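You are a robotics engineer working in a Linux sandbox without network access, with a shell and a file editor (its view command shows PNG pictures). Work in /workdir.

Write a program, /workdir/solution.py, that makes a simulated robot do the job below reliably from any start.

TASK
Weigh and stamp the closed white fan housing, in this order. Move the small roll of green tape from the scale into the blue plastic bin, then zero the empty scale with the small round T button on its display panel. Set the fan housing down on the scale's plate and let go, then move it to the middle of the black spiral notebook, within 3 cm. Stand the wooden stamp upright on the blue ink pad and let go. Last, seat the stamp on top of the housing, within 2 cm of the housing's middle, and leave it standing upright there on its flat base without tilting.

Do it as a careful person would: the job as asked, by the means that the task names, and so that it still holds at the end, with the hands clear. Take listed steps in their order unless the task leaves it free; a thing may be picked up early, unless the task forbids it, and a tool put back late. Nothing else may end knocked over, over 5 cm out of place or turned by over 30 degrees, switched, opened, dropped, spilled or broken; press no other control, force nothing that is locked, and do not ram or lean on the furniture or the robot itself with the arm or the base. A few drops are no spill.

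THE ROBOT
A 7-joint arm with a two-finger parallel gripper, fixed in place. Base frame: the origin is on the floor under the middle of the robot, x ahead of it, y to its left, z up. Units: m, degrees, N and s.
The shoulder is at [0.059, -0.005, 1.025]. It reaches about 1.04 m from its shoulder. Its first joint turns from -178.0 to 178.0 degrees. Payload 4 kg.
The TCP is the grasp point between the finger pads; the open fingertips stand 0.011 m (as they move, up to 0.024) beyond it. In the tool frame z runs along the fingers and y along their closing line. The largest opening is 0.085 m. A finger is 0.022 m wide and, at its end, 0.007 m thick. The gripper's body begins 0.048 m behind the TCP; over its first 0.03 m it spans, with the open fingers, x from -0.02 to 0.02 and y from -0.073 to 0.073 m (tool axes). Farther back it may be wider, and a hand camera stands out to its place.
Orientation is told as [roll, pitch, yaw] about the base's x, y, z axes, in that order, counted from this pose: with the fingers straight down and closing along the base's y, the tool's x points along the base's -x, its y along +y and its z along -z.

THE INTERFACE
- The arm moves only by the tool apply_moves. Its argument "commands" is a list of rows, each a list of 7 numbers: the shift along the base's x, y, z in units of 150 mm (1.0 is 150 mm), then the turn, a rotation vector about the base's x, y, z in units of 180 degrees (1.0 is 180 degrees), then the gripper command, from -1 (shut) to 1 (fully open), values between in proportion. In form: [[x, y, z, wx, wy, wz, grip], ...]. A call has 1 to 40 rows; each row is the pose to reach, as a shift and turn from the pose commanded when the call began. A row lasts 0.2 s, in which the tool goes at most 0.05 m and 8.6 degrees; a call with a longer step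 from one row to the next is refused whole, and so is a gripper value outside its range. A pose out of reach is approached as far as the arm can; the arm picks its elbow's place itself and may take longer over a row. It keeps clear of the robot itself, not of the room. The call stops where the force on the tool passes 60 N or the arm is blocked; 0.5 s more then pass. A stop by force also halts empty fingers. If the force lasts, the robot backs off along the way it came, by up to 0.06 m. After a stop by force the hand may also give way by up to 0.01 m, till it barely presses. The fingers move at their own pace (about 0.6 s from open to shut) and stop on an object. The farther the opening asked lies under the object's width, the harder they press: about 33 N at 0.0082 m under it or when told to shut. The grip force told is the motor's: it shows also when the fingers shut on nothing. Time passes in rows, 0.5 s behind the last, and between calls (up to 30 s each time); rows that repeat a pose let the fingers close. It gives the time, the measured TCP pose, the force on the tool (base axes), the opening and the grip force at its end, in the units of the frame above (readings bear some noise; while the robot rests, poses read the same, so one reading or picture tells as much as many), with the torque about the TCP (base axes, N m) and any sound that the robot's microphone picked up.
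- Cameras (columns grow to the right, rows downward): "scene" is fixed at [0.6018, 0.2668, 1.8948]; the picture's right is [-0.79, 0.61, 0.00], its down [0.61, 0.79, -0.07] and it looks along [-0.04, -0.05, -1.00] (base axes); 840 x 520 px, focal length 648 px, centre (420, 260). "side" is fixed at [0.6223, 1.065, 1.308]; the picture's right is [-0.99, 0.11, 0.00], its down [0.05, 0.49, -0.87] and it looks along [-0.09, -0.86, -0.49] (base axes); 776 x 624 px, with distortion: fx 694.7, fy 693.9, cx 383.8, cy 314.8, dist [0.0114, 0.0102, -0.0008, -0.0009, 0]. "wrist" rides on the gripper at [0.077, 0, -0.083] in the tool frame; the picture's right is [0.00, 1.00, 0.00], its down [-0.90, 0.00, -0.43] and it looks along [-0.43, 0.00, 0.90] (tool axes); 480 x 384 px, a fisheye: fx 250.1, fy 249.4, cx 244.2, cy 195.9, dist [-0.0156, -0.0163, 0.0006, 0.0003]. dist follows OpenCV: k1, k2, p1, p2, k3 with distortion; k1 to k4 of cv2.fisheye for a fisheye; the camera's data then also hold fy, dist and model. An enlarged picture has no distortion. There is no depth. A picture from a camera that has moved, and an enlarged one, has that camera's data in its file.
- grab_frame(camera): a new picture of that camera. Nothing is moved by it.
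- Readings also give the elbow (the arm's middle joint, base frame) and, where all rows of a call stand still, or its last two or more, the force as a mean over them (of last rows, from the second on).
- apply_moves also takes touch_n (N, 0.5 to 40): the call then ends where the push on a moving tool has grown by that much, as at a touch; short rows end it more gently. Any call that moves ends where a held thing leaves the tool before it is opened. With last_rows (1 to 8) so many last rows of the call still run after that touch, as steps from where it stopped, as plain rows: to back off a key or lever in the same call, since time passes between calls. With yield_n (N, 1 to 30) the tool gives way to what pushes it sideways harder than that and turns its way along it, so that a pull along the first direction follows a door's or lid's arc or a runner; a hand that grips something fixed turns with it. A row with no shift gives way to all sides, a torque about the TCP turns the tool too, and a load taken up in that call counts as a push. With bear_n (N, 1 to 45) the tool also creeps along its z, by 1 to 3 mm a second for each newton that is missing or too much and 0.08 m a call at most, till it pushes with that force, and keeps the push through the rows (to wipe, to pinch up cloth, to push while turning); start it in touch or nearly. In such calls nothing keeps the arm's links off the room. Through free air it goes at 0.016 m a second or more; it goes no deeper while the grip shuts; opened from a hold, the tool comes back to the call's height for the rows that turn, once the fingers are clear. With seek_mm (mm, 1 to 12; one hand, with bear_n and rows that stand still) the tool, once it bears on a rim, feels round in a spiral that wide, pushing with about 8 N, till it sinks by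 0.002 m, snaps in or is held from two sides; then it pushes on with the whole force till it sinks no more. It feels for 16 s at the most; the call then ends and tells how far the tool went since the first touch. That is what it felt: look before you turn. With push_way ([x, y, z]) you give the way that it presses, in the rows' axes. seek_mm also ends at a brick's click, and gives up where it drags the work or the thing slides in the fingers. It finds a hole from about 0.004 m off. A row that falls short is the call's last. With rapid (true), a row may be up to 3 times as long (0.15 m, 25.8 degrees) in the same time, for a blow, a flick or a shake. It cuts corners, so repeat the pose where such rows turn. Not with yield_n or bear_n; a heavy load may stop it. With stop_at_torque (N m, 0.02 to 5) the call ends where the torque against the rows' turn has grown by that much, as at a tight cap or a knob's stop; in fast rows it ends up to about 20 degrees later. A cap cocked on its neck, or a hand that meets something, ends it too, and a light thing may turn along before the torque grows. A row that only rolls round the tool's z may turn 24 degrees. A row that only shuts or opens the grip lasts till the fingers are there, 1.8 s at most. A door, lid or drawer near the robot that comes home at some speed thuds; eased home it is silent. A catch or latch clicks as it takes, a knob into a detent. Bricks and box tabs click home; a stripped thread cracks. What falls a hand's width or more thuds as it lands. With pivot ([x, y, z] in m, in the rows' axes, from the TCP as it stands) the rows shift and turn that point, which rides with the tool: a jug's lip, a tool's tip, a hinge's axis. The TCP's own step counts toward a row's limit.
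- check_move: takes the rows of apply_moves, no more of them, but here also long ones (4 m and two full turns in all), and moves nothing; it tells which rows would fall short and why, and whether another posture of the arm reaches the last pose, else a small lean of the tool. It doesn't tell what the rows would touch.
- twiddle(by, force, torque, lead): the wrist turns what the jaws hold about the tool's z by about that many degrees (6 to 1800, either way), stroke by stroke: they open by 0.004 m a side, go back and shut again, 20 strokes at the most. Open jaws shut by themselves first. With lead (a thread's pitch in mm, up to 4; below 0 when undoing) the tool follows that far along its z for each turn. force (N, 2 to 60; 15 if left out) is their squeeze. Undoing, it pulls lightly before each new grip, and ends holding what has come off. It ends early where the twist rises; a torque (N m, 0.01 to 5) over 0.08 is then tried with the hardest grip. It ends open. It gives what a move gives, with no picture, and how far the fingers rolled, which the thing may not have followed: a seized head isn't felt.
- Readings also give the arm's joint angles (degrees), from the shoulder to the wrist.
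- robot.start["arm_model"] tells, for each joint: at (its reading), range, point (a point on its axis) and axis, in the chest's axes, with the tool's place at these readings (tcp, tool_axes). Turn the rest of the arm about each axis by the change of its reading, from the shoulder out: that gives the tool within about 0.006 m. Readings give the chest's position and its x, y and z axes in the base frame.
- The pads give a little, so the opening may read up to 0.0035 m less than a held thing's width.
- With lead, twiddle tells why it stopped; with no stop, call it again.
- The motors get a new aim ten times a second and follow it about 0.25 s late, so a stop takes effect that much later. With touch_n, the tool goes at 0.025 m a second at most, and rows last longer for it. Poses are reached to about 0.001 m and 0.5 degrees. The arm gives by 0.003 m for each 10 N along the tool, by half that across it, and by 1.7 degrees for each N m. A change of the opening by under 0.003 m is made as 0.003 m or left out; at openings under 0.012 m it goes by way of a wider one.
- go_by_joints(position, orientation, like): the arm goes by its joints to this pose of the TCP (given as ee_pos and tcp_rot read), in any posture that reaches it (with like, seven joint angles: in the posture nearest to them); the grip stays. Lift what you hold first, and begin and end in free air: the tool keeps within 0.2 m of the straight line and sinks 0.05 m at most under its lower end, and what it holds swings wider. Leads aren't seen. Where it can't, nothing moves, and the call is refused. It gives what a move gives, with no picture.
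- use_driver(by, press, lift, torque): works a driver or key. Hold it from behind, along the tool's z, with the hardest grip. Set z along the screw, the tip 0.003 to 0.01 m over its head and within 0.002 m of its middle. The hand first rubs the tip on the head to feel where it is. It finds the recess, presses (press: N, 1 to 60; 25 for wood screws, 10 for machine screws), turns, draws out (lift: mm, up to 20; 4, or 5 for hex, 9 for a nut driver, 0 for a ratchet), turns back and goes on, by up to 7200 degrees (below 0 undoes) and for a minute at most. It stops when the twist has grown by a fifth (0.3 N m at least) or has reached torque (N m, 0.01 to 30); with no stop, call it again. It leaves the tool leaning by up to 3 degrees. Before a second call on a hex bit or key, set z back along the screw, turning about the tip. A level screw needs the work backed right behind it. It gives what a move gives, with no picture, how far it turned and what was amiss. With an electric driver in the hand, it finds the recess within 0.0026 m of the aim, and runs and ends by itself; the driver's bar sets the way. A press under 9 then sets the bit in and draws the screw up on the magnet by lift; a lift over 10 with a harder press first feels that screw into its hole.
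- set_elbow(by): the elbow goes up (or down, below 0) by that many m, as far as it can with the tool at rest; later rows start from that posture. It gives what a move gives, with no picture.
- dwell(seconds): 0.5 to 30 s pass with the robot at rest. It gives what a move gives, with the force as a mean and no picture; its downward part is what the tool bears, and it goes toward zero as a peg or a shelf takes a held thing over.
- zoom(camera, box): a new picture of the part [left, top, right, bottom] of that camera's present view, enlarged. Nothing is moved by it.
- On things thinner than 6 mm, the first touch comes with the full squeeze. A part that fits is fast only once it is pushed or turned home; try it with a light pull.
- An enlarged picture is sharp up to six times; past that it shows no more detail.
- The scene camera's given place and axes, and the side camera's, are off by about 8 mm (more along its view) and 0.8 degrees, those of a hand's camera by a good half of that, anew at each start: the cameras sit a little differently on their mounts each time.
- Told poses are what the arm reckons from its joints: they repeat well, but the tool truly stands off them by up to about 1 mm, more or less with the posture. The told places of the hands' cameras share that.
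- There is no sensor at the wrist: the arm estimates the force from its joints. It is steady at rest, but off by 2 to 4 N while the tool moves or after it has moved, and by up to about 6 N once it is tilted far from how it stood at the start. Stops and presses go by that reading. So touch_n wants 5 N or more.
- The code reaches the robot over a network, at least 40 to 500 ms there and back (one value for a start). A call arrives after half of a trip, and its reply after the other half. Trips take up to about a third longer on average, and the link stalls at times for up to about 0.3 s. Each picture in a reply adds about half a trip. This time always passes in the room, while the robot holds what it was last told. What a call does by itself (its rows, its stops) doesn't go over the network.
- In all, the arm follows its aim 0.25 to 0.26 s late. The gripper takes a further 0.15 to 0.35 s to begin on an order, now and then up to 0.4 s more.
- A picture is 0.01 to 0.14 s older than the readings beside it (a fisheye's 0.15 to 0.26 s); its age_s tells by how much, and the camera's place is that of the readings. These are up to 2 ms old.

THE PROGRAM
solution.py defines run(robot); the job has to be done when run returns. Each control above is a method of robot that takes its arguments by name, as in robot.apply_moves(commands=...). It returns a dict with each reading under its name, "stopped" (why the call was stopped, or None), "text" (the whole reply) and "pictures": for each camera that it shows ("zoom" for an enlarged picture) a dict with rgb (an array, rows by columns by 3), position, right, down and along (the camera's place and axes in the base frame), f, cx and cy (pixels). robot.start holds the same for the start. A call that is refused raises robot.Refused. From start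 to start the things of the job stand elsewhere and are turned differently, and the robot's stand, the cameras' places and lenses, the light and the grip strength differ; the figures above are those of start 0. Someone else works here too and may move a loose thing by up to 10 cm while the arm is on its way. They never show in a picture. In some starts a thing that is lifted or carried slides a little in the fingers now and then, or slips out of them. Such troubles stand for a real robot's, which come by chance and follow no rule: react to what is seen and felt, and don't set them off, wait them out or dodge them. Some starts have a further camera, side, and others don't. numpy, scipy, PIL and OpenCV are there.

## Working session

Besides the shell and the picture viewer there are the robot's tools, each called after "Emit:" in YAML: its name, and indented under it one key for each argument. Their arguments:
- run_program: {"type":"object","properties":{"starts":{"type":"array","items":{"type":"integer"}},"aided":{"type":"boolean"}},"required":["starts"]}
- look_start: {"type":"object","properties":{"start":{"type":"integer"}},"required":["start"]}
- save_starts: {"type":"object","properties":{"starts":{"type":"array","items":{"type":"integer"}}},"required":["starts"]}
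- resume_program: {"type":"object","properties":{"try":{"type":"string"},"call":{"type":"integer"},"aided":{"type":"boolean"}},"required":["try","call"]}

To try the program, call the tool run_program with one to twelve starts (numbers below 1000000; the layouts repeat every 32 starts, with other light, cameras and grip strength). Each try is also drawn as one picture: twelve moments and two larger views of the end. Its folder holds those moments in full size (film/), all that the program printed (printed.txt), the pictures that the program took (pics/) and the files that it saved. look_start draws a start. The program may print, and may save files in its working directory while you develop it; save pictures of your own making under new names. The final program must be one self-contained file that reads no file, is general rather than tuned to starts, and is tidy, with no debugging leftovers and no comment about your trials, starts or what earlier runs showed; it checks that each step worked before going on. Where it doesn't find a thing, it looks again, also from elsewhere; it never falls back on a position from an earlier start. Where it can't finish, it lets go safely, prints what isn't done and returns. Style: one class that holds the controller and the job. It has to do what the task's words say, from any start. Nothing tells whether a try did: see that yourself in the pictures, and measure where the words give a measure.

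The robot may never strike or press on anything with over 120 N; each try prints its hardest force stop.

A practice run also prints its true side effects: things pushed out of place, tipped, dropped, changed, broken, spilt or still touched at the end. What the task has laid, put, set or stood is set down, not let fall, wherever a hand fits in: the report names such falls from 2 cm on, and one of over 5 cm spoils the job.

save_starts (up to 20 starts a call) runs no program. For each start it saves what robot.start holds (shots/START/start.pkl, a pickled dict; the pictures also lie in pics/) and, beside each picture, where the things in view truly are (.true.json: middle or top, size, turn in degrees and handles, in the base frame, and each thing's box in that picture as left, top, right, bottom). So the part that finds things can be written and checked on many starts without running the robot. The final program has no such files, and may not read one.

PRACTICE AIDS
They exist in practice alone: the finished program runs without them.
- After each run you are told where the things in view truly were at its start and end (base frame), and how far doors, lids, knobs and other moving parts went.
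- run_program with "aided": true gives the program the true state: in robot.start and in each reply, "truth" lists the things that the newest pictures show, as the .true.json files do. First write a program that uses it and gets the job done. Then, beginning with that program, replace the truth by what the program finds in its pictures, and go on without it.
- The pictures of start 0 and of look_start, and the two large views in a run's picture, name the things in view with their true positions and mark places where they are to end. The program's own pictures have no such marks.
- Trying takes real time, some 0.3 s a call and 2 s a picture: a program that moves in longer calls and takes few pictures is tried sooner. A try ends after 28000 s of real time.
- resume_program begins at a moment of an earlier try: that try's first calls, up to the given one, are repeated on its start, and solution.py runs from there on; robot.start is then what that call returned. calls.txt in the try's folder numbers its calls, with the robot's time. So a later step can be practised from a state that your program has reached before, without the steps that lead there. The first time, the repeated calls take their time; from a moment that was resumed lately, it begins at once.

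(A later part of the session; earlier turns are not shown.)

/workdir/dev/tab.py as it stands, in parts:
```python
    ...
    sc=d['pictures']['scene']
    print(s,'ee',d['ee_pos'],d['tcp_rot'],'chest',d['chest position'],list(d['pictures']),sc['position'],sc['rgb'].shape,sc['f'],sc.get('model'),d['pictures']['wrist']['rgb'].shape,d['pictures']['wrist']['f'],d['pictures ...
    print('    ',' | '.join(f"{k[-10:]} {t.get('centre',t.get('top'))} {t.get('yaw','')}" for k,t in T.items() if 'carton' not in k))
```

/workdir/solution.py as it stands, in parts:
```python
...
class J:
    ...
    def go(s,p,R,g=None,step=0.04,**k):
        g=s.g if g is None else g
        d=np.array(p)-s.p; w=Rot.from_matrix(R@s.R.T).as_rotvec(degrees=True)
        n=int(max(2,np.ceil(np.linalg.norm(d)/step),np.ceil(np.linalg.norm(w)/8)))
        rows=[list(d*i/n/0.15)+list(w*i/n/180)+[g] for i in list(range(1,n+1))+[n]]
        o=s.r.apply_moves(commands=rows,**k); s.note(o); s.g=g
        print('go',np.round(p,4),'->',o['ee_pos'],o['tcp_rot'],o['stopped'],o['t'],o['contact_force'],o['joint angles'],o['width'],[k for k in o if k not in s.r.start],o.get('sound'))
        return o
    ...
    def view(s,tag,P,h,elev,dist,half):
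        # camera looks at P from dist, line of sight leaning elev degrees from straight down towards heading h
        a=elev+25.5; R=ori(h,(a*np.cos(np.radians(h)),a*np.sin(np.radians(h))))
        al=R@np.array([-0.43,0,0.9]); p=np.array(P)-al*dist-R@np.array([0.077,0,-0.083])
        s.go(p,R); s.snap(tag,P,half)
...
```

View /workdir/dev/m.png

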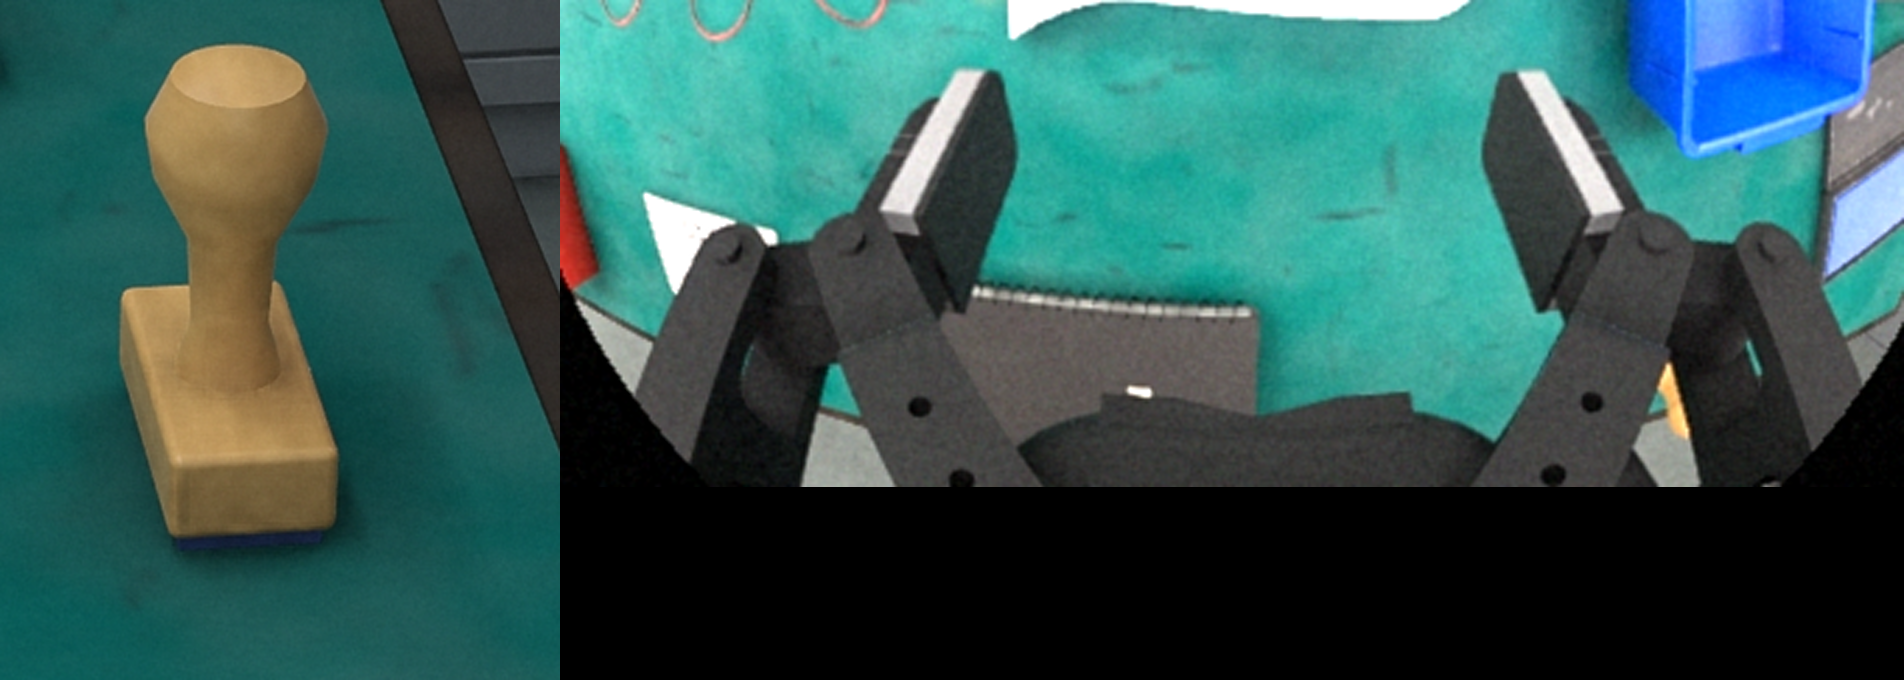

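```bash
cd /workdir && mkdir -p src && cat > src/a_geom.py <<'E'
"""Weigh and stamp the fan housing.

Poses are 4 x 4 matrices in the base frame; lengths are in metres, angles in degrees. A thing's own
frame has its origin in the middle of its underside, with z up.
"""
from itertools import product
from types import SimpleNamespace

import cv2
import numpy as np
from scipy import ndimage
from scipy.spatial.transform import Rotation

SIZE = {
    "tape": (0.062, 0.062, 0.019),
    "bin": (0.128, 0.164, 0.066),
    "scale": (0.168, 0.218, 0.018),
    "housing": (0.195, 0.067, 0.025),
    "notebook": (0.155, 0.210, 0.013),
    "stamp": (0.058, 0.030, 0.077),
    "pad": (0.110, 0.072, 0.016),
}
# Where on a thing another one is to stand, and how far off that may be.
SEAT = {
    "bin": (0.0, 0.0, 0.003),
    "scale": (0.0, 0.018, 0.018),
    "notebook": (0.001, 0.0, 0.013),
    "pad": (0.0, 0.0, 0.014),
    "housing": (0.005, 0.004, 0.025),
}
SEAT_TOLERANCE = {"bin": 0.055, "scale": 0.03, "notebook": 0.015, "pad": 0.014, "housing": 0.01}
BIN_FLOOR, BIN_MOUTH = (0.098, 0.132), (0.114, 0.150)
BUTTON = (0.055, -0.086, 0.021)
# Finger openings for each thing: on the way down, and when it is held.
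OPENING = {"tape": (0.037, 0.017), "housing": (0.072, 0.051), "stamp": (0.060, 0.029)}
WIDEST = 0.085
BENCH_HEIGHT = 0.76


# ---------------------------------------------------------------------------------------- geometry

def frame(position=(0, 0, 0), turn=(0, 0, 0)):
    """The pose with this position and rotation vector."""
    pose = np.eye(4)
    pose[:3, :3] = Rotation.from_rotvec(turn, degrees=True).as_matrix()
    pose[:3, 3] = position
    return pose


def place(pose, points):
    """Points given in a pose's frame, in its parent frame; also for a stack of poses."""
    points = np.asarray(points, float)
    if pose.ndim == 2:
        return points @ pose[:3, :3].T + pose[:3, 3]
    return points @ pose[:, :3, :3].transpose(0, 2, 1) + pose[:, None, :3, 3]


def wrap(angle):
    return (angle + 180.0) % 360.0 - 180.0


def yaw_of(pose):
    return np.degrees(np.arctan2(pose[1, 0], pose[0, 0]))


def tilt_of(pose):
    return np.degrees(np.arccos(np.clip(pose[2, 2], -1, 1)))


def hand_pose(position, heading, lean=(0, 0)):
    """Fingers down, the camera's side towards heading, then the fingers leant towards lean (x, y)."""
    return frame(position, (lean[1], -lean[0], 0)) @ frame(turn=(0, 0, heading)) @ np.diag([1.0, -1, -1, 1])


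def heading_and_lean(poses):
    """The inverse of hand_pose for the orientation; also for a stack of poses."""
    side, along = poses[..., :3, 0], poses[..., :3, 2]
    flat = side[..., :2] + along[..., :2] * (side[..., 2] / (1 - along[..., 2]))[..., None]
    sine = np.maximum(np.linalg.norm(along[..., :2], axis=-1), 1e-9)
    lean = along[..., :2] * (np.degrees(np.arctan2(sine, -along[..., 2])) / sine)[..., None]
    return np.degrees(np.arctan2(flat[..., 1], flat[..., 0])), lean


def raised(pose, by):
    return frame((0, 0, by)) @ pose


def backed(pose, by):
    return pose @ frame((0, 0, -by))


def resample(corners, step):
    """Evenly spaced points round a closed outline, and the outline's direction at each."""
    corners = np.asarray(corners, float)
    sides = np.roll(corners, -1, axis=0) - corners
    lengths = np.linalg.norm(sides, axis=1)
    ends = np.cumsum(lengths)
    count = max(8, round(ends[-1] / step))
    way = (np.arange(count) + 0.5) * ends[-1] / count
    side = np.searchsorted(ends, way)
    directions = sides[side] / lengths[side, None]
    return corners[side] + directions * (way - ends[side] + lengths[side])[:, None], directions


def rectangle(x, y, z, width, length, radius=0.0):
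    """The outline of a level rectangle with rounded corners, anticlockwise."""
    points = []
    for quarter, (sx, sy) in enumerate([(1, 1), (-1, 1), (-1, -1), (1, -1)]):
        for angle in np.radians(90 * quarter + np.linspace(0, 90, 6 if radius else 1)):
            points.append((x + sx * (width / 2 - radius) + radius * np.cos(angle),
                           y + sy * (length / 2 - radius) + radius * np.sin(angle), z))
    return np.array(points)


def circle(x, y, z, radius):
    angles = np.radians(np.arange(0, 360, 10))
    return np.column_stack([x + radius * np.cos(angles), y + radius * np.sin(angles), np.full(len(angles), z)])


def box_points(name, step=0.012):
    """Points round the lower and upper edge of a thing's bounding shape."""
    width, length, height = SIZE[name]
    rings = [circle(0, 0, z, width / 2) if name == "tape" else rectangle(0, 0, z, width, length)
             for z in (0, height)]
    return np.vstack([resample(ring, step)[0] for ring in rings])


def fingertip(opening):
    """How far the fingertips stand beyond the TCP; they swing forward as they close."""
    return 0.0575 * np.sqrt(1 - ((opening / 2 - 0.0057) / 0.0575) ** 2) - 0.033


def hand_parts(opening):
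    """The hand as convex parts, each given by points along its edges in the tool frame."""
    def prism(profile, x_from, x_to, step):
        outline = np.vstack([profile, resample(profile, step)[0]])
        return np.vstack([np.column_stack([np.full(len(outline), x), outline]) for x in (x_from, x_to)])

    half, tip = opening / 2, fingertip(opening)
    pad = np.array([(half, tip), (half + 0.008, tip), (half + 0.009, tip - 0.038), (half, tip - 0.038)])
    knuckle = np.array([(half + 0.008, tip - 0.017), (half + 0.014, tip - 0.020), (half + 0.015, tip - 0.050),
                        (half, tip - 0.050)])
    links = np.array([(half + 0.002, tip - 0.040), (half + 0.029, tip - 0.045), (half + 0.032, tip - 0.052),
                      (0.062 + opening / 14, -0.062 - opening / 4), (0.06, -0.09), (0.005, -0.08)])
    parts = [prism(profile * (side, 1), -thick, thick, 0.012) for side in (1, -1)
             for profile, thick in ((pad, 0.011), (knuckle, 0.0135), (links, 0.019))]
    parts.append(prism([(0.04, -0.064), (0.044, -0.14), (-0.044, -0.14), (-0.04, -0.064)], -0.036, 0.036, 0.03))
    parts.append(prism([(0.02, -0.072), (0.02, -0.125), (-0.02, -0.125), (-0.02, -0.072)], 0.06, 0.105, 0.03))
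    parts.append(prism([(0.048, -0.14), (0.048, -0.3), (-0.048, -0.3), (-0.048, -0.14)], -0.06, 0.09, 0.05))
    return parts


def distance_to(name, pose, points):
    """How far points are from a thing; below zero inside it."""
    local = (points - pose[:3, 3]) @ pose[:3, :3]
    width, length, height = SIZE[name]
    x, y, above = abs(local[..., 0]), abs(local[..., 1]), local[..., 2] - height
    beside = np.maximum(x - width / 2, y - length / 2)
    if name == "bin":
        share = np.clip(local[..., 2] / height, 0, 1)
        room = [(floor + share * (mouth - floor)) / 2 for floor, mouth in zip(BIN_FLOOR, BIN_MOUTH)]
        beside = np.maximum(beside, np.minimum(room[0] - x, room[1] - y))
    return np.hypot(np.maximum(beside, 0), np.maximum(above, 0)) + np.minimum(np.maximum(beside, above), 0)


def grasps(name):
    """The ways to hold a thing: hand poses in its frame, and how awkward each is."""
    if name == "tape":
        spots = [(frame(turn=(0, 0, turn)) @ frame((0, side * 0.022, 0)), 0)
                 for turn in range(0, 360, 15) for side in (1, -1)]
        pitches, rolls = range(-20, 21, 5), (0,)
    elif name == "housing":
        spots = [(frame((x, 0.0055, 0), (0, 0, turn)), ((x - 0.012) / 0.025) ** 2)
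                 for x in (-0.008, 0.002, 0.012, 0.022, 0.032) for turn in (0, 180)]
        pitches, rolls = range(-40, 41, 5), range(-16, 17, 4)
    else:
        spots = [(frame((0, 0, 0.067), (0, 0, turn)), 0.6 * (turn % 180 > 0)) for turn in range(0, 360, 90)]
        pitches, rolls = range(-30, 31, 5), (0,)
    held = OPENING[name][1]
    tips = [(x, y, fingertip(held)) for x in (-0.011, 0.011) for y in (-held / 2 - 0.008, held / 2 + 0.008)]
    poses, awkward = [], []
    for (spot, cost), pitch, roll in product(spots, pitches, rolls):
        pose = spot @ frame(turn=(roll, 0, 0)) @ hand_pose((0, 0, 0), 0, (pitch, 0))
        if name == "stamp":
            pose = backed(pose, fingertip(held) - 0.016)
        else:
            pose = backed(pose, fingertip(held) - 0.009)
            pose = backed(pose, (0.004 - place(pose, tips)[:, 2].min()) / -pose[2, 2])
            pose[:2, 3] -= pose[:2, 2] * (SIZE[name][2] / 2 - pose[2, 3]) / pose[2, 2] + pose[:2, 3] - spot[:2, 3]
        poses.append(pose)
        awkward.append(cost + (roll / 6) ** 2 + (pitch / (12 if name == "tape" else 30)) ** 2)
    return np.array(poses), np.array(awkward)


def placements(target):
    """The ways in which a thing may be set down on a target: poses in its frame, and how awkward each is."""
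    seat = np.array(SEAT[target])
    if target == "bin":
        spots = list(product((-0.01, 0, 0.01), (-0.026, -0.013, 0, 0.013, 0.026), (0, 0.006, 0.012)))
        return (np.array([frame(seat + spot) for spot in spots]),
                np.array([(np.hypot(x, y) / 0.03) ** 2 + z / 0.003 for x, y, z in spots]))
    along, widest = (0, 15) if target in ("pad", "housing") else (90, 90)
    turns = np.array([turn for turn in range(-90, 90, 5 if widest < 90 else 15) if abs(turn) <= widest] * 2, float)
    awkward = (turns / widest) ** 2 * (0.3 if target == "scale" else 1)
    turns[len(turns) // 2:] += 180
    return np.array([frame(seat, (0, 0, along + turn)) for turn in turns]), awkward
E
cat > src/c_job.py <<'E'


class StampingJob:
    """The controller and the job."""

    def __init__(self, robot):
        self.robot = robot
        self.grip = WIDEST
        self.held = None
        self.in_hand = None
        self.where = {}
        self.bench = BENCH_HEIGHT
        self.clutter = None
        self.note(robot.start)
        model = robot.start["arm_model"]
        joints = np.array(model["point"]) + robot.start["chest position"]
        self.shoulder = np.array([*joints[0, :2], joints[1, 2]])
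        self.reach = np.linalg.norm(joints[3] - joints[1]) + np.linalg.norm(joints[5] - joints[3])
        self.hand_length = np.linalg.norm(np.subtract(model["tcp"], model["point"][5]))

    # ------------------------------------------------------------------------------------- moving

    def note(self, reply):
        self.reading = reply
        self.pose = frame(reply["ee_pos"])
        self.pose[:3, :3] = Rotation.from_euler("xyz", reply["tcp_rot"], degrees=True).as_matrix() * (-1, 1, -1)
        self.width = reply["width"]

    def azimuth(self, points):
        offset = np.asarray(points)[..., :2] - self.shoulder[:2]
        return np.degrees(np.arctan2(offset[..., 1], offset[..., 0]))

    def wrist(self, poses):
        """Where the wrist joint stands from the shoulder."""
        return poses[..., :3, 3] - self.hand_length * poses[..., :3, 2] - self.shoulder

    def within_reach(self, pose, margin=0.006):
        """The pose, drawn towards the robot as far as is needed to reach it."""
        wrist = self.wrist(pose)
        out = np.linalg.norm(wrist[:2])
        excess = out - np.sqrt((self.reach - margin) ** 2 - wrist[2] ** 2)
        return frame((*(-wrist[:2] / out * max(excess, 0)), 0)) @ pose

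    def path(self, goals, step):
        """Row poses through the goals, eased in and out, with the last joint kept off its ends."""
        knots = []
        for pose in [self.pose, *goals]:
            heading, lean = heading_and_lean(pose)
            twist = 0 if knots else self.reading["joint angles"][6]
            heading = self.azimuth(pose[:3, 3]) + twist + wrap(heading - self.azimuth(pose[:3, 3]) - twist)
            knots.append([*pose[:3, 3], heading, *lean])
        knots = np.array(knots)
        change = np.diff(knots, axis=0)
        rows = np.maximum(np.linalg.norm(change[:, :3], axis=1) / step, np.linalg.norm(change[:, 3:], axis=1) / 7.5)
        ends = np.concatenate([[0], np.cumsum(rows + 1e-6)])
        count = int(np.ceil(ends[-1])) + 3
        speed = np.minimum(4, np.minimum(np.arange(count) + 1, np.arange(count, 0, -1)))
        way = ends[-1] * np.cumsum(speed) / speed.sum()
        values = np.column_stack([np.interp(way, ends, column) for column in knots.T])
        return [self.within_reach(hand_pose(row[:3], row[3], row[4:])) for row in values]

    def follow(self, poses, **options):
        """Run rows through these poses; tells why the arm stopped short, if it did."""
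        while poses:
            turns = Rotation.from_matrix([pose[:3, :3] @ self.pose[:3, :3].T for pose in poses[:40]])
            turns = turns.as_rotvec() / np.pi
            count = int(np.cumprod(np.linalg.norm(turns, axis=1) < 0.9).sum())
            rows = [[*(pose[:3, 3] - self.pose[:3, 3]) / 0.15, *turn, 2 * self.grip / WIDEST - 1]
                    for pose, turn in zip(poses[:count], turns)]
            self.note(self.robot.apply_moves(commands=np.array(rows).tolist(), **options))
            if self.reading["stopped"]:
                return self.reading["stopped"]
            if np.linalg.norm(self.pose[:3, 3] - poses[count - 1][:3, 3]) > 0.01:
                return "fell short"
            poses = poses[count:]
        return None

    def move(self, *goals, step=0.04, **options):
        poses = self.path(goals, step)
        return self.follow(poses + poses[-1:], **options)

    def set_grip(self, opening):
        self.grip = float(np.clip(opening, 0, WIDEST))
        self.follow([self.pose] * 2)

    # ----------------------------------------------------------------------------------- planning

    def strain(self, poses):
        """How ill each hand pose suits the arm."""
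        heading, lean = heading_and_lean(poses)
        twist = abs(wrap(heading - self.azimuth(poses[:, :3, 3])))
        spare = self.reach - np.linalg.norm(self.wrist(poses), axis=1)
        return ((np.maximum(twist - 50, 0) / 60) ** 2 + (np.maximum(twist - 120, 0) / 3) ** 2
                + (np.maximum(0.03 - spare, 0) / 0.015) ** 2 + (np.maximum(0.01 - spare, 0) / 0.0005) ** 2
                + (np.linalg.norm(lean, axis=1) / 35) ** 2)

    def crowding(self, poses, points, but):
        """How near points that ride on each pose come to the things (but these) and to unknown clutter."""
        points = place(poses, points)
        cost = np.zeros(len(poses))
        for name, pose in self.where.items():
            if name not in but and np.linalg.norm(poses[:, :2, 3] - pose[:2, 3], axis=1).min() < 0.35:
                gap = distance_to(name, pose, points).min(axis=1)
                cost += (np.maximum(0.012 - gap, 0) / 0.004) ** 2
        return cost

    def best(self, poses, cost, points, but, count=400):
        """The costs of hand poses, with crowding counted for the most promising and the others ruled out."""
        cost = cost + self.strain(poses)
        chosen = np.argsort(cost)[:count]
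        total = np.full(len(cost), np.inf)
        total[chosen] = cost[chosen] + self.crowding(poses[chosen], points, but)
        return total

    def plan_setting(self, name, target, grasp):
        """The hand pose that sets a thing, so held, on the target, and its cost."""
        spots, awkward = placements(target)
        spots = self.where[target] @ spots
        if target == "bin":
            out = np.radians(self.azimuth(spots[0, :3, 3]))
            tips = [frame((0, 0, 0.031 * np.sin(np.radians(tip))), tip * np.array([np.sin(out), -np.cos(out), 0]))
                    @ frame(turn=(0, 0, turn)) for tip in range(0, 26, 5) for turn in range(0, 360, 10)]
            awkward = np.array([cost + (tilt_of(tip) / 10) ** 2 for cost in awkward for tip in tips])
            spots = np.array([frame(spot[:3, 3]) @ tip for spot in spots for tip in tips])
        else:
            awkward = awkward + self.crowding(spots, box_points(name), {name, target, "housing", "notebook"}
                                              if name == "stamp" else {name, target})
        hand = np.vstack(hand_parts(OPENING[name][1] + 0.012))
        below = {target} if target != "bin" else set()
        cost = self.best(spots @ grasp, awkward, hand, {name} | below, 3000 if target == "bin" else 100)
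        return spots[cost.argmin()] @ grasp, cost.min()

    def plan_grasp(self, name, target):
        """The hand pose, in the thing's frame, that best suits both taking it and setting it on the target."""
        poses, awkward = grasps(name)
        pose = self.where[name]
        below = {other for other in ("scale", "notebook", "pad", "housing") if other in self.where
                 and distance_to(other, self.where[other], pose[:3, 3]) < 0.008}
        cost = self.best(pose @ poses, awkward, np.vstack(hand_parts(OPENING[name][0])), {name} | below)
        best, least, alike = None, np.inf, {}
        for index in np.argsort(cost)[:120]:
            if cost[index] >= least:
                break
            key = tuple(np.round(np.linalg.inv(poses[index])[:3, 2:], 3).ravel()) if name == "tape" else index
            if key not in alike:
                alike[key] = self.plan_setting(name, target, poses[index])[1]
            if cost[index] + alike[key] < least:
                best, least = poses[index], cost[index] + alike[key]
        return best

    def viewpoint(self, point, height=0.16):
        """A hand pose from which the wrist camera has a point in full view."""
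        azimuth = self.azimuth(point)
        out = np.array([np.cos(np.radians(azimuth)), np.sin(np.radians(azimuth))])
        for lean in range(0, 50, 5):
            pose = hand_pose(point, azimuth, lean * out)
            pose = frame((*(-0.035 * out), 0)) @ backed(pose, height / np.cos(np.radians(lean)) ** 0.5)
            if np.linalg.norm(self.wrist(pose)) < self.reach - 0.03:
                break
        return self.within_reach(pose)

    def travel(self, goal):
        """Go to a pose with the empty hand, over the tops of the things."""
        height = self.bench + 0.14
        via = [raised(pose, height - pose[2, 3]) for pose in (self.pose, goal) if pose[2, 3] < height]
        stopped = self.move(*via, goal)
        if stopped:
            raise RuntimeError(f"the arm was stopped on its way ({stopped})")

    # ------------------------------------------------------------------------------------ the job

    def inspect(self, name):
        self.travel(self.viewpoint(self.where[name][:3, 3]))
        self.look(name)

    def holding(self):
        return abs(self.width - OPENING[self.held][1]) < 0.009

    def pick(self, name, target):
        opening = OPENING[name][0]
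        for _ in range(4):
            grasp = self.plan_grasp(name, target)
            before = self.where[name]
            self.grip = opening
            hover = backed(before @ grasp, 0.045)
            if np.linalg.norm(hover[:3, 3] - self.pose[:3, 3]) > 0.03:
                self.travel(backed(hover, 0.03))
            self.move(hover)
            self.look(name)
            if np.linalg.norm(self.where[name][:3, 3] - before[:3, 3]) < 0.012:
                break
        else:
            return False
        goal = self.where[name] @ grasp
        self.move(backed(goal, 0.04), step=0.01)
        if self.move(goal, step=0.005, touch_n=8):
            self.move(backed(self.pose, 0.05))
            return False
        self.set_grip(0)
        self.held, self.in_hand = name, np.linalg.inv(self.pose) @ self.where[name]
        if self.holding():
            self.look(name)
            self.move(raised(self.pose, 0.02), step=0.01)
        if not self.holding():
            self.release()
            return False
        self.look(name)
        return True

    def release(self):
        name, self.held = self.held, None
        self.set_grip(self.width + 0.012 if name == "tape" else OPENING[name][0])
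        back = backed(self.pose, 0.03)
        self.move(back, raised(back, 0.04), step=0.02)

    def put(self, name, target):
        for _ in range(4):
            before = self.where[target]
            goal, cost = self.plan_setting(name, target, np.linalg.inv(self.in_hand))
            hover = raised(goal, 0.08 if target == "bin" else 0.03)
            via = []
            if np.linalg.norm(goal[:2, 3] - self.pose[:2, 3]) > 0.02:
                via = [raised(pose, self.bench + 0.1 - (pose @ self.in_hand)[2, 3]) for pose in (self.pose, goal)]
            if self.move(*via, hover, step=0.03) or not self.holding():
                self.look(name)
                self.release()
                return False
            self.look(target)
            if np.linalg.norm(self.where[target][:3, 3] - before[:3, 3]) < 0.005:
                break
        self.move(raised(goal, 0.012), step=0.005, touch_n=7)
        self.move(raised(goal, -0.008), step=0.0015, touch_n=5)
        self.where[name] = self.pose @ self.in_hand
        self.look(name)
        self.release()
        return True

    def seated(self, name, target):
        offset = place(np.linalg.inv(self.where[target]), self.where[name][:3, 3]) - SEAT[target]
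        return np.hypot(*offset[:2]) < SEAT_TOLERANCE[target] and abs(offset[2]) < 0.01

    def bring(self, name, target):
        for _ in range(3):
            self.inspect(target)
            self.inspect(name)
            if self.pick(name, target) and self.put(name, target):
                self.look(name)
                if self.seated(name, target):
                    return
        raise RuntimeError(f"the {name} could not be set on the {target}")

    def tare(self):
        self.inspect("scale")
        top = place(self.where["scale"], BUTTON)
        self.grip = 0
        goal = backed(hand_pose(top, self.azimuth(top)), fingertip(0))
        self.travel(raised(goal, 0.03))
        self.look("scale")
        self.move(raised(goal, 0.006), step=0.01)
        self.move(raised(goal, -0.008), step=0.001, touch_n=7)
        self.move(raised(goal, 0.05))
        self.look("scale")
        self.grip = WIDEST

    def work(self):
        self.survey()
        self.bring("tape", "bin")
        self.tare()
        self.bring("housing", "scale")
        self.bring("housing", "notebook")
        self.bring("stamp", "pad")
        self.bring("stamp", "housing")
        self.travel(self.viewpoint(self.where["stamp"][:3, 3], 0.2))
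E
cat > src/z_aided.py <<'E'

import pickle
NAMES={'insulating tape':'tape','parts bin':'bin','closed fan housing':'housing','log book':'notebook','rubber stamp':'stamp'}
def truth_poses(truth):
    out={}
    for t in truth:
        if t['name'] in NAMES:
            n=NAMES[t['name']]; p=frame((*t['centre'][:2],t['centre'][2]-SIZE[n][2]/2),(0,0,t['yaw']))
            if n=='bin': p=p@frame((0,-0.004,0))
            out[n]=(p,t.get('tilt',0))
        elif t['name']=='bench scale pan': out['scale']=(frame(t['top'],(0,0,t['yaw']))@frame((0,-0.018,-0.018)),0)
        elif t['name']=='ink pad' and 'top' in t: out['pad']=(frame(t['top'],(0,0,t['yaw']))@frame((0,0,-0.014)),0)
    return out
class Aided(StampingJob):
    def __init__(s,robot):
        s.log=[]; super().__init__(robot)
    def survey(s):
        s.where={n:p for n,(p,t) in truth_poses(s.robot.start['truth']).items()}
    def follow(s,poses,**k):
        p0=s.pose
        r=super().follow(poses,**k); o=s.reading
        print(f"  t={o['t']} n={len(poses)} {k or ''} ee={o['ee_pos']} err={np.round((s.pose[:3,3]-poses[-1][:3,3])*1000,1)} w={o['width']} F={o['contact_force']} j={np.round(o['joint angles']).astype(int).tolist()} {r or ''} {o.get('heard','')}")
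        return r
    def look(s,name):
        o=s.robot.grab_frame(camera='wrist'); T=truth_poses(o['truth'])
        s.log.append(dict(name=name,pic=o['pictures']['wrist'],pose=s.pose,width=s.width,held=s.held,in_hand=s.in_hand,truth=o['truth'],t=s.reading['t']))
        for n,(p,t) in T.items():
            if n==s.held:
                d=np.linalg.inv(s.in_hand)@np.linalg.inv(s.pose)@p
                print('HELD',n,'shift',np.round(d[:3,3]*1000,1),'yaw',round(yaw_of(d)),'tilt',t,'exp',round(tilt_of(s.pose@s.in_hand)))
            else:
                d=np.linalg.norm(p[:3,3]-s.where[n][:3,3])
                if d>0.004 or t: print('MOVED',n,np.round(s.where[n][:3,3],3),'->',np.round(p[:3,3],3),'yaw',round(wrap(yaw_of(p)-yaw_of(s.where[n]))),'tilt',t,'t',s.reading['t'])
                s.where[n]=p
        print('look',name,name in T)
    def bring(s,n,t):
        print('BRING',n,t); super().bring(n,t)
def run(robot):
    j=Aided(robot)
    try: j.work()
    except RuntimeError as e: print('FAILED',e)
    finally: pickle.dump(j.log,open('log.pkl','wb'))
    print('\n'*400)
E
cat src/a_geom.py src/c_job.py src/z_aided.py > solution.py
cat > dev/plan.py <<'E'
import sys,pickle,json,glob,time,numpy as np
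sys.path.insert(0,'.'); from solution import *
class R: pass
for s in range(32):
    r=R(); r.start=pickle.load(open(f'shots/{s}/start.pkl','rb'))
    r.start['truth']=[t for f in glob.glob(f'shots/{s}/pics/*.true.json') for t in json.load(open(f))['things']]
    j=Aided(r); j.survey(); out=[]; t0=time.time()
    for n,t in [('tape','bin'),('housing','scale'),('housing','notebook'),('stamp','pad'),('stamp','housing')]:
        g=j.plan_grasp(n,t); P=j.where[n]@g; Q,c=j.plan_setting(n,t,g)
        def d(P): 
            h,l=heading_and_lean(P); return f"h{wrap(h-j.azimuth(P[:3,3])):4.0f} l{np.linalg.norm(l):2.0f}"
        H=np.vstack(hand_parts(OPENING[n][0]))
        gap=min(distance_to(m,j.where[m],place(P,H)).min() for m in ('bin','stamp') if m!=n)
        gb=distance_to('bin',j.where['bin'],place(Q,np.vstack(hand_parts(0.029)))).min()
        j.where[n]=Q@np.linalg.inv(g)
        out.append(f"{d(P)}"+(f" r{np.degrees(np.arcsin(P[2,1])):3.0f} g{gap*1000:3.0f}" if t=='scale' else '')+f">{d(Q)} c{c:.0f}"+(f" gap{gb*1000:3.0f} tip{tilt_of(j.where[n]):2.0f} z{j.where[n][2,3]:.3f}" if t=='bin' else ''))
    print(s,' | '.join(out),round(time.time()-t0,1))
E
python3 dev/plan.py
```

```text
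0 h  29 l 5>h  53 l 5 c0 gap 13 tip 0 z0.763 | h  59 l11 r  4 g 92>h   1 l11 c0 | h   0 l 5>h  37 l 5 c0 | h  65 l 0>h -76 l 0 c0 | h -76 l 0>h  37 l 0 c0 1.2
1 h -17 l 0>h  53 l 0 c0 gap 14 tip 0 z0.763 | h  58 l15 r  0 g 53>h   0 l15 c0 | h   0 l 0>h -61 l 0 c0 | h  68 l 0>h -77 l 0 c0 | h -77 l 0>h -60 l 0 c0 1.1
2 h  14 l 5>h  13 l 5 c0 gap 15 tip 0 z0.763 | h  53 l 5 r  0 g118>h   1 l 5 c0 | h   1 l 0>h  32 l 0 c0 | h  64 l 0>h -86 l 0 c0 | h -86 l 0>h  32 l 0 c0 2.1
3 h -44 l 0>h -38 l 0 c0 gap 14 tip 0 z0.763 | h  37 l25 r  0 g167>h   0 l25 c1 | h   0 l 0>h  43 l 0 c0 | h  61 l 5>h  29 l 5 c0 | h  28 l 0>h  42 l 0 c0 1.2
4 h -44 l 0>h -48 l 0 c0 gap 14 tip 0 z0.763 | h  57 l30 r  4 g 27>h   1 l30 c1 | h   1 l 0>h -62 l 0 c0 | h  79 l 0>h -25 l 0 c0 | h -25 l 0>h -62 l 0 c0 1.1
5 h -44 l 0>h -63 l 0 c0 gap 14 tip 0 z0.763 | h  48 l15 r  0 g 11>h -44 l15 c0 | h -45 l 0>h -59 l 0 c0 | h  61 l 0>h  12 l 0 c0 | h  12 l 0>h -58 l 0 c0 2.3
6 h -13 l 5>h -19 l10 c1 gap 13 tip 5 z0.766 | h  56 l 0 r  0 g 83>h   0 l 0 c0 | h   0 l 0>h -49 l 0 c0 | h  67 l 0>h  53 l 0 c0 | h  53 l 0>h -49 l 0 c0 2.8
7 h -12 l 5>h -30 l10 c1 gap 14 tip 5 z0.766 | h  55 l 0 r  0 g 29>h   1 l 0 c0 | h   1 l 0>h  57 l 0 c0 | h  74 l 0>h -52 l 0 c0 | h -52 l 0>h  56 l 0 c0 2.0
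8 h -39 l 0>h  40 l 0 c0 gap 14 tip 0 z0.763 | h  58 l 0 r  0 g 57>h   5 l 0 c0 | h   5 l 0>h -55 l 0 c0 | h  55 l 0>h -86 l 0 c0 | h -86 l 0>h -54 l 0 c0 1.0
9 h -18 l10>h  53 l18 c2 gap 10 tip10 z0.768 | h  48 l15 r  0 g 97>h  -4 l15 c0 | h  -4 l 5>h -47 l 5 c0 | h  70 l 0>h  44 l 0 c0 | h  44 l10>h -46 l10 c0 3.5
10 h -17 l 5>h  -5 l 5 c0 gap 13 tip 0 z0.763 | h  51 l10 r  0 g 89>h   0 l10 c0 | h   0 l 0>h  47 l 0 c0 | h  56 l 0>h  61 l 0 c0 | h  61 l 0>h  46 l 0 c0 2.0
11 h -47 l 0>h -30 l 0 c0 gap 13 tip 0 z0.763 | h  54 l20 r  4 g 53>h  -2 l20 c0 | h  -3 l 0>h  11 l 0 c0 | h  60 l 0>h  36 l 0 c0 | h  36 l 0>h  11 l 0 c0 1.1
12 h  17 l10>h  50 l23 c3 gap 13 tip15 z0.771 | h  58 l 0 r  0 g 26>h   1 l 0 c0 | h   1 l 0>h -15 l 0 c0 | h  64 l 0>h -36 l 0 c0 | h -36 l 0>h -15 l 0 c0 4.2
13 h   6 l10>h -22 l20 c2 gap 15 tip10 z0.768 | h  59 l 0 r  0 g 11>h  -7 l 0 c0 | h  -7 l 0>h -47 l 0 c0 | h  66 l 0>h -23 l 0 c0 | h -23 l 0>h -46 l 0 c0 4.3
14 h -47 l 0>h -13 l 0 c0 gap 14 tip 0 z0.763 | h  52 l20 r  4 g 48>h  -3 l20 c0 | h  -3 l 0>h  55 l 0 c0 | h  69 l 0>h  19 l 0 c0 | h  19 l 0>h  55 l 0 c0 1.1
15 h -41 l 0>h -22 l 0 c0 gap 14 tip 0 z0.763 | h  70 l21 r  8 g 59>h  20 l21 c0 | h  18 l 0>h  57 l 0 c0 | h -70 l 0>h -43 l 0 c0 | h -43 l 0>h  56 l 0 c0 1.1
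16 h -44 l 0>h -47 l 0 c0 gap 14 tip 0 z0.763 | h  55 l16 r  4 g 75>h   1 l16 c0 | h   0 l 0>h  27 l 0 c0 | h  63 l 0>h -15 l 0 c0 | h -15 l 0>h  26 l 0 c0 1.2
17 h -44 l 0>h  26 l 0 c0 gap 14 tip 0 z0.763 | h  60 l16 r  4 g 52>h   1 l16 c0 | h   0 l 0>h  58 l 0 c0 | h  83 l 0>h   3 l 0 c0 | h   3 l 0>h  57 l 0 c0 1.1
18 h  -2 l 5>h  51 l24 c5 gap 12 tip20 z0.774 | h  56 l30 r  4 g 87>h  -3 l30 c1 | h  -3 l 0>h  29 l 0 c0 | h  68 l 0>h  27 l 0 c0 | h  27 l 0>h  28 l 0 c0 3.1
19 h -47 l 0>h -38 l 0 c0 gap 14 tip 0 z0.763 | h  56 l20 r  4 g 36>h  -2 l20 c0 | h  -3 l 0>h  28 l 0 c0 | h  58 l 0>h   5 l 0 c0 | h   5 l 0>h  27 l 0 c0 1.8
20 h  32 l15>h  44 l28 c4 gap 12 tip15 z0.771 | h  71 l 0 r  0 g 53>h   1 l 0 c0 | h   1 l 0>h -47 l 0 c0 | h  61 l 0>h  59 l 0 c0 | h  59 l 0>h -47 l 0 c0 3.8
21 h -39 l 0>h -46 l 0 c0 gap 14 tip 0 z0.763 | h  60 l 5 r  0 g 85>h   5 l 5 c0 | h   5 l 0>h  29 l 0 c0 | h -83 l 0>h -18 l 0 c0 | h -18 l 0>h  29 l 0 c0 1.2
22 h -43 l 0>h -20 l 0 c0 gap 14 tip 0 z0.763 | h  52 l10 r  0 g 57>h   1 l10 c0 | h   1 l 0>h  27 l 0 c0 | h  65 l 0>h  85 l 0 c0 | h  85 l 0>h  26 l 0 c0 1.2
23 h  -6 l 5>h  37 l 5 c0 gap 13 tip 0 z0.763 | h  51 l 5 r  0 g 57>h  -4 l 5 c0 | h  -4 l 0>h  52 l 0 c0 | h  58 l 0>h -23 l 0 c0 | h -23 l 0>h  52 l 0 c0 2.2
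24 h -46 l 0>h  64 l 5 c1 gap 11 tip 5 z0.766 | h  62 l 0 r  0 g 14>h   1 l 0 c0 | h   1 l 0>h   3 l 0 c0 | h  56 l 0>h  25 l 0 c0 | h  25 l 0>h   3 l 0 c0 2.1
25 h -44 l 0>h -55 l 0 c0 gap 14 tip 0 z0.763 | h  54 l10 r  0 g 38>h   0 l10 c0 | h   0 l 0>h -12 l 0 c0 | h  53 l 0>h   7 l 0 c0 | h   7 l 0>h -12 l 0 c0 2.2
26 h  21 l10>h  36 l19 c2 gap 11 tip10 z0.768 | h  62 l16 r  4 g 76>h   5 l16 c0 | h   5 l 0>h  24 l 0 c0 | h  73 l 0>h  57 l 0 c0 | h  57 l 0>h  24 l 0 c0 3.8
27 h  25 l15>h   2 l30 c7 gap  5 tip15 z0.771 | h  54 l30 r  4 g 60>h  -6 l30 c1 | h  -7 l10>h -59 l10 c0 | h  74 l 0>h -64 l 0 c0 | h -64 l 0>h -58 l 0 c0 3.7
28 h -17 l 0>h  58 l 0 c0 gap 15 tip 0 z0.763 | h  56 l 0 r  0 g 51>h   0 l 0 c0 | h   0 l 0>h  41 l 0 c0 | h  61 l 0>h  76 l 0 c0 | h  76 l 0>h  40 l 0 c0 2.1
29 h -36 l10>h  10 l15 c1 gap  9 tip 5 z0.766 | h  58 l 0 r  0 g 26>h  -4 l 0 c0 | h  -4 l 0>h  30 l 0 c0 | h  59 l 0>h  69 l 0 c0 | h  69 l 0>h  29 l 0 c0 3.1
30 h  44 l 0>h  63 l 0 c0 gap 14 tip 0 z0.763 | h  60 l26 r  8 g101>h   3 l26 c1 | h   1 l 0>h -45 l 0 c0 | h  76 l 0>h -58 l 0 c0 | h -58 l 0>h -45 l 0 c0 1.8
31 h -17 l 0>h  43 l 0 c0 gap 14 tip 0 z0.763 | h  57 l11 r  4 g 93>h   1 l11 c0 | h   0 l 0>h -46 l 0 c0 | h  63 l 0>h -69 l 0 c0 | h -69 l 0>h -45 l 0 c0 1.2
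```

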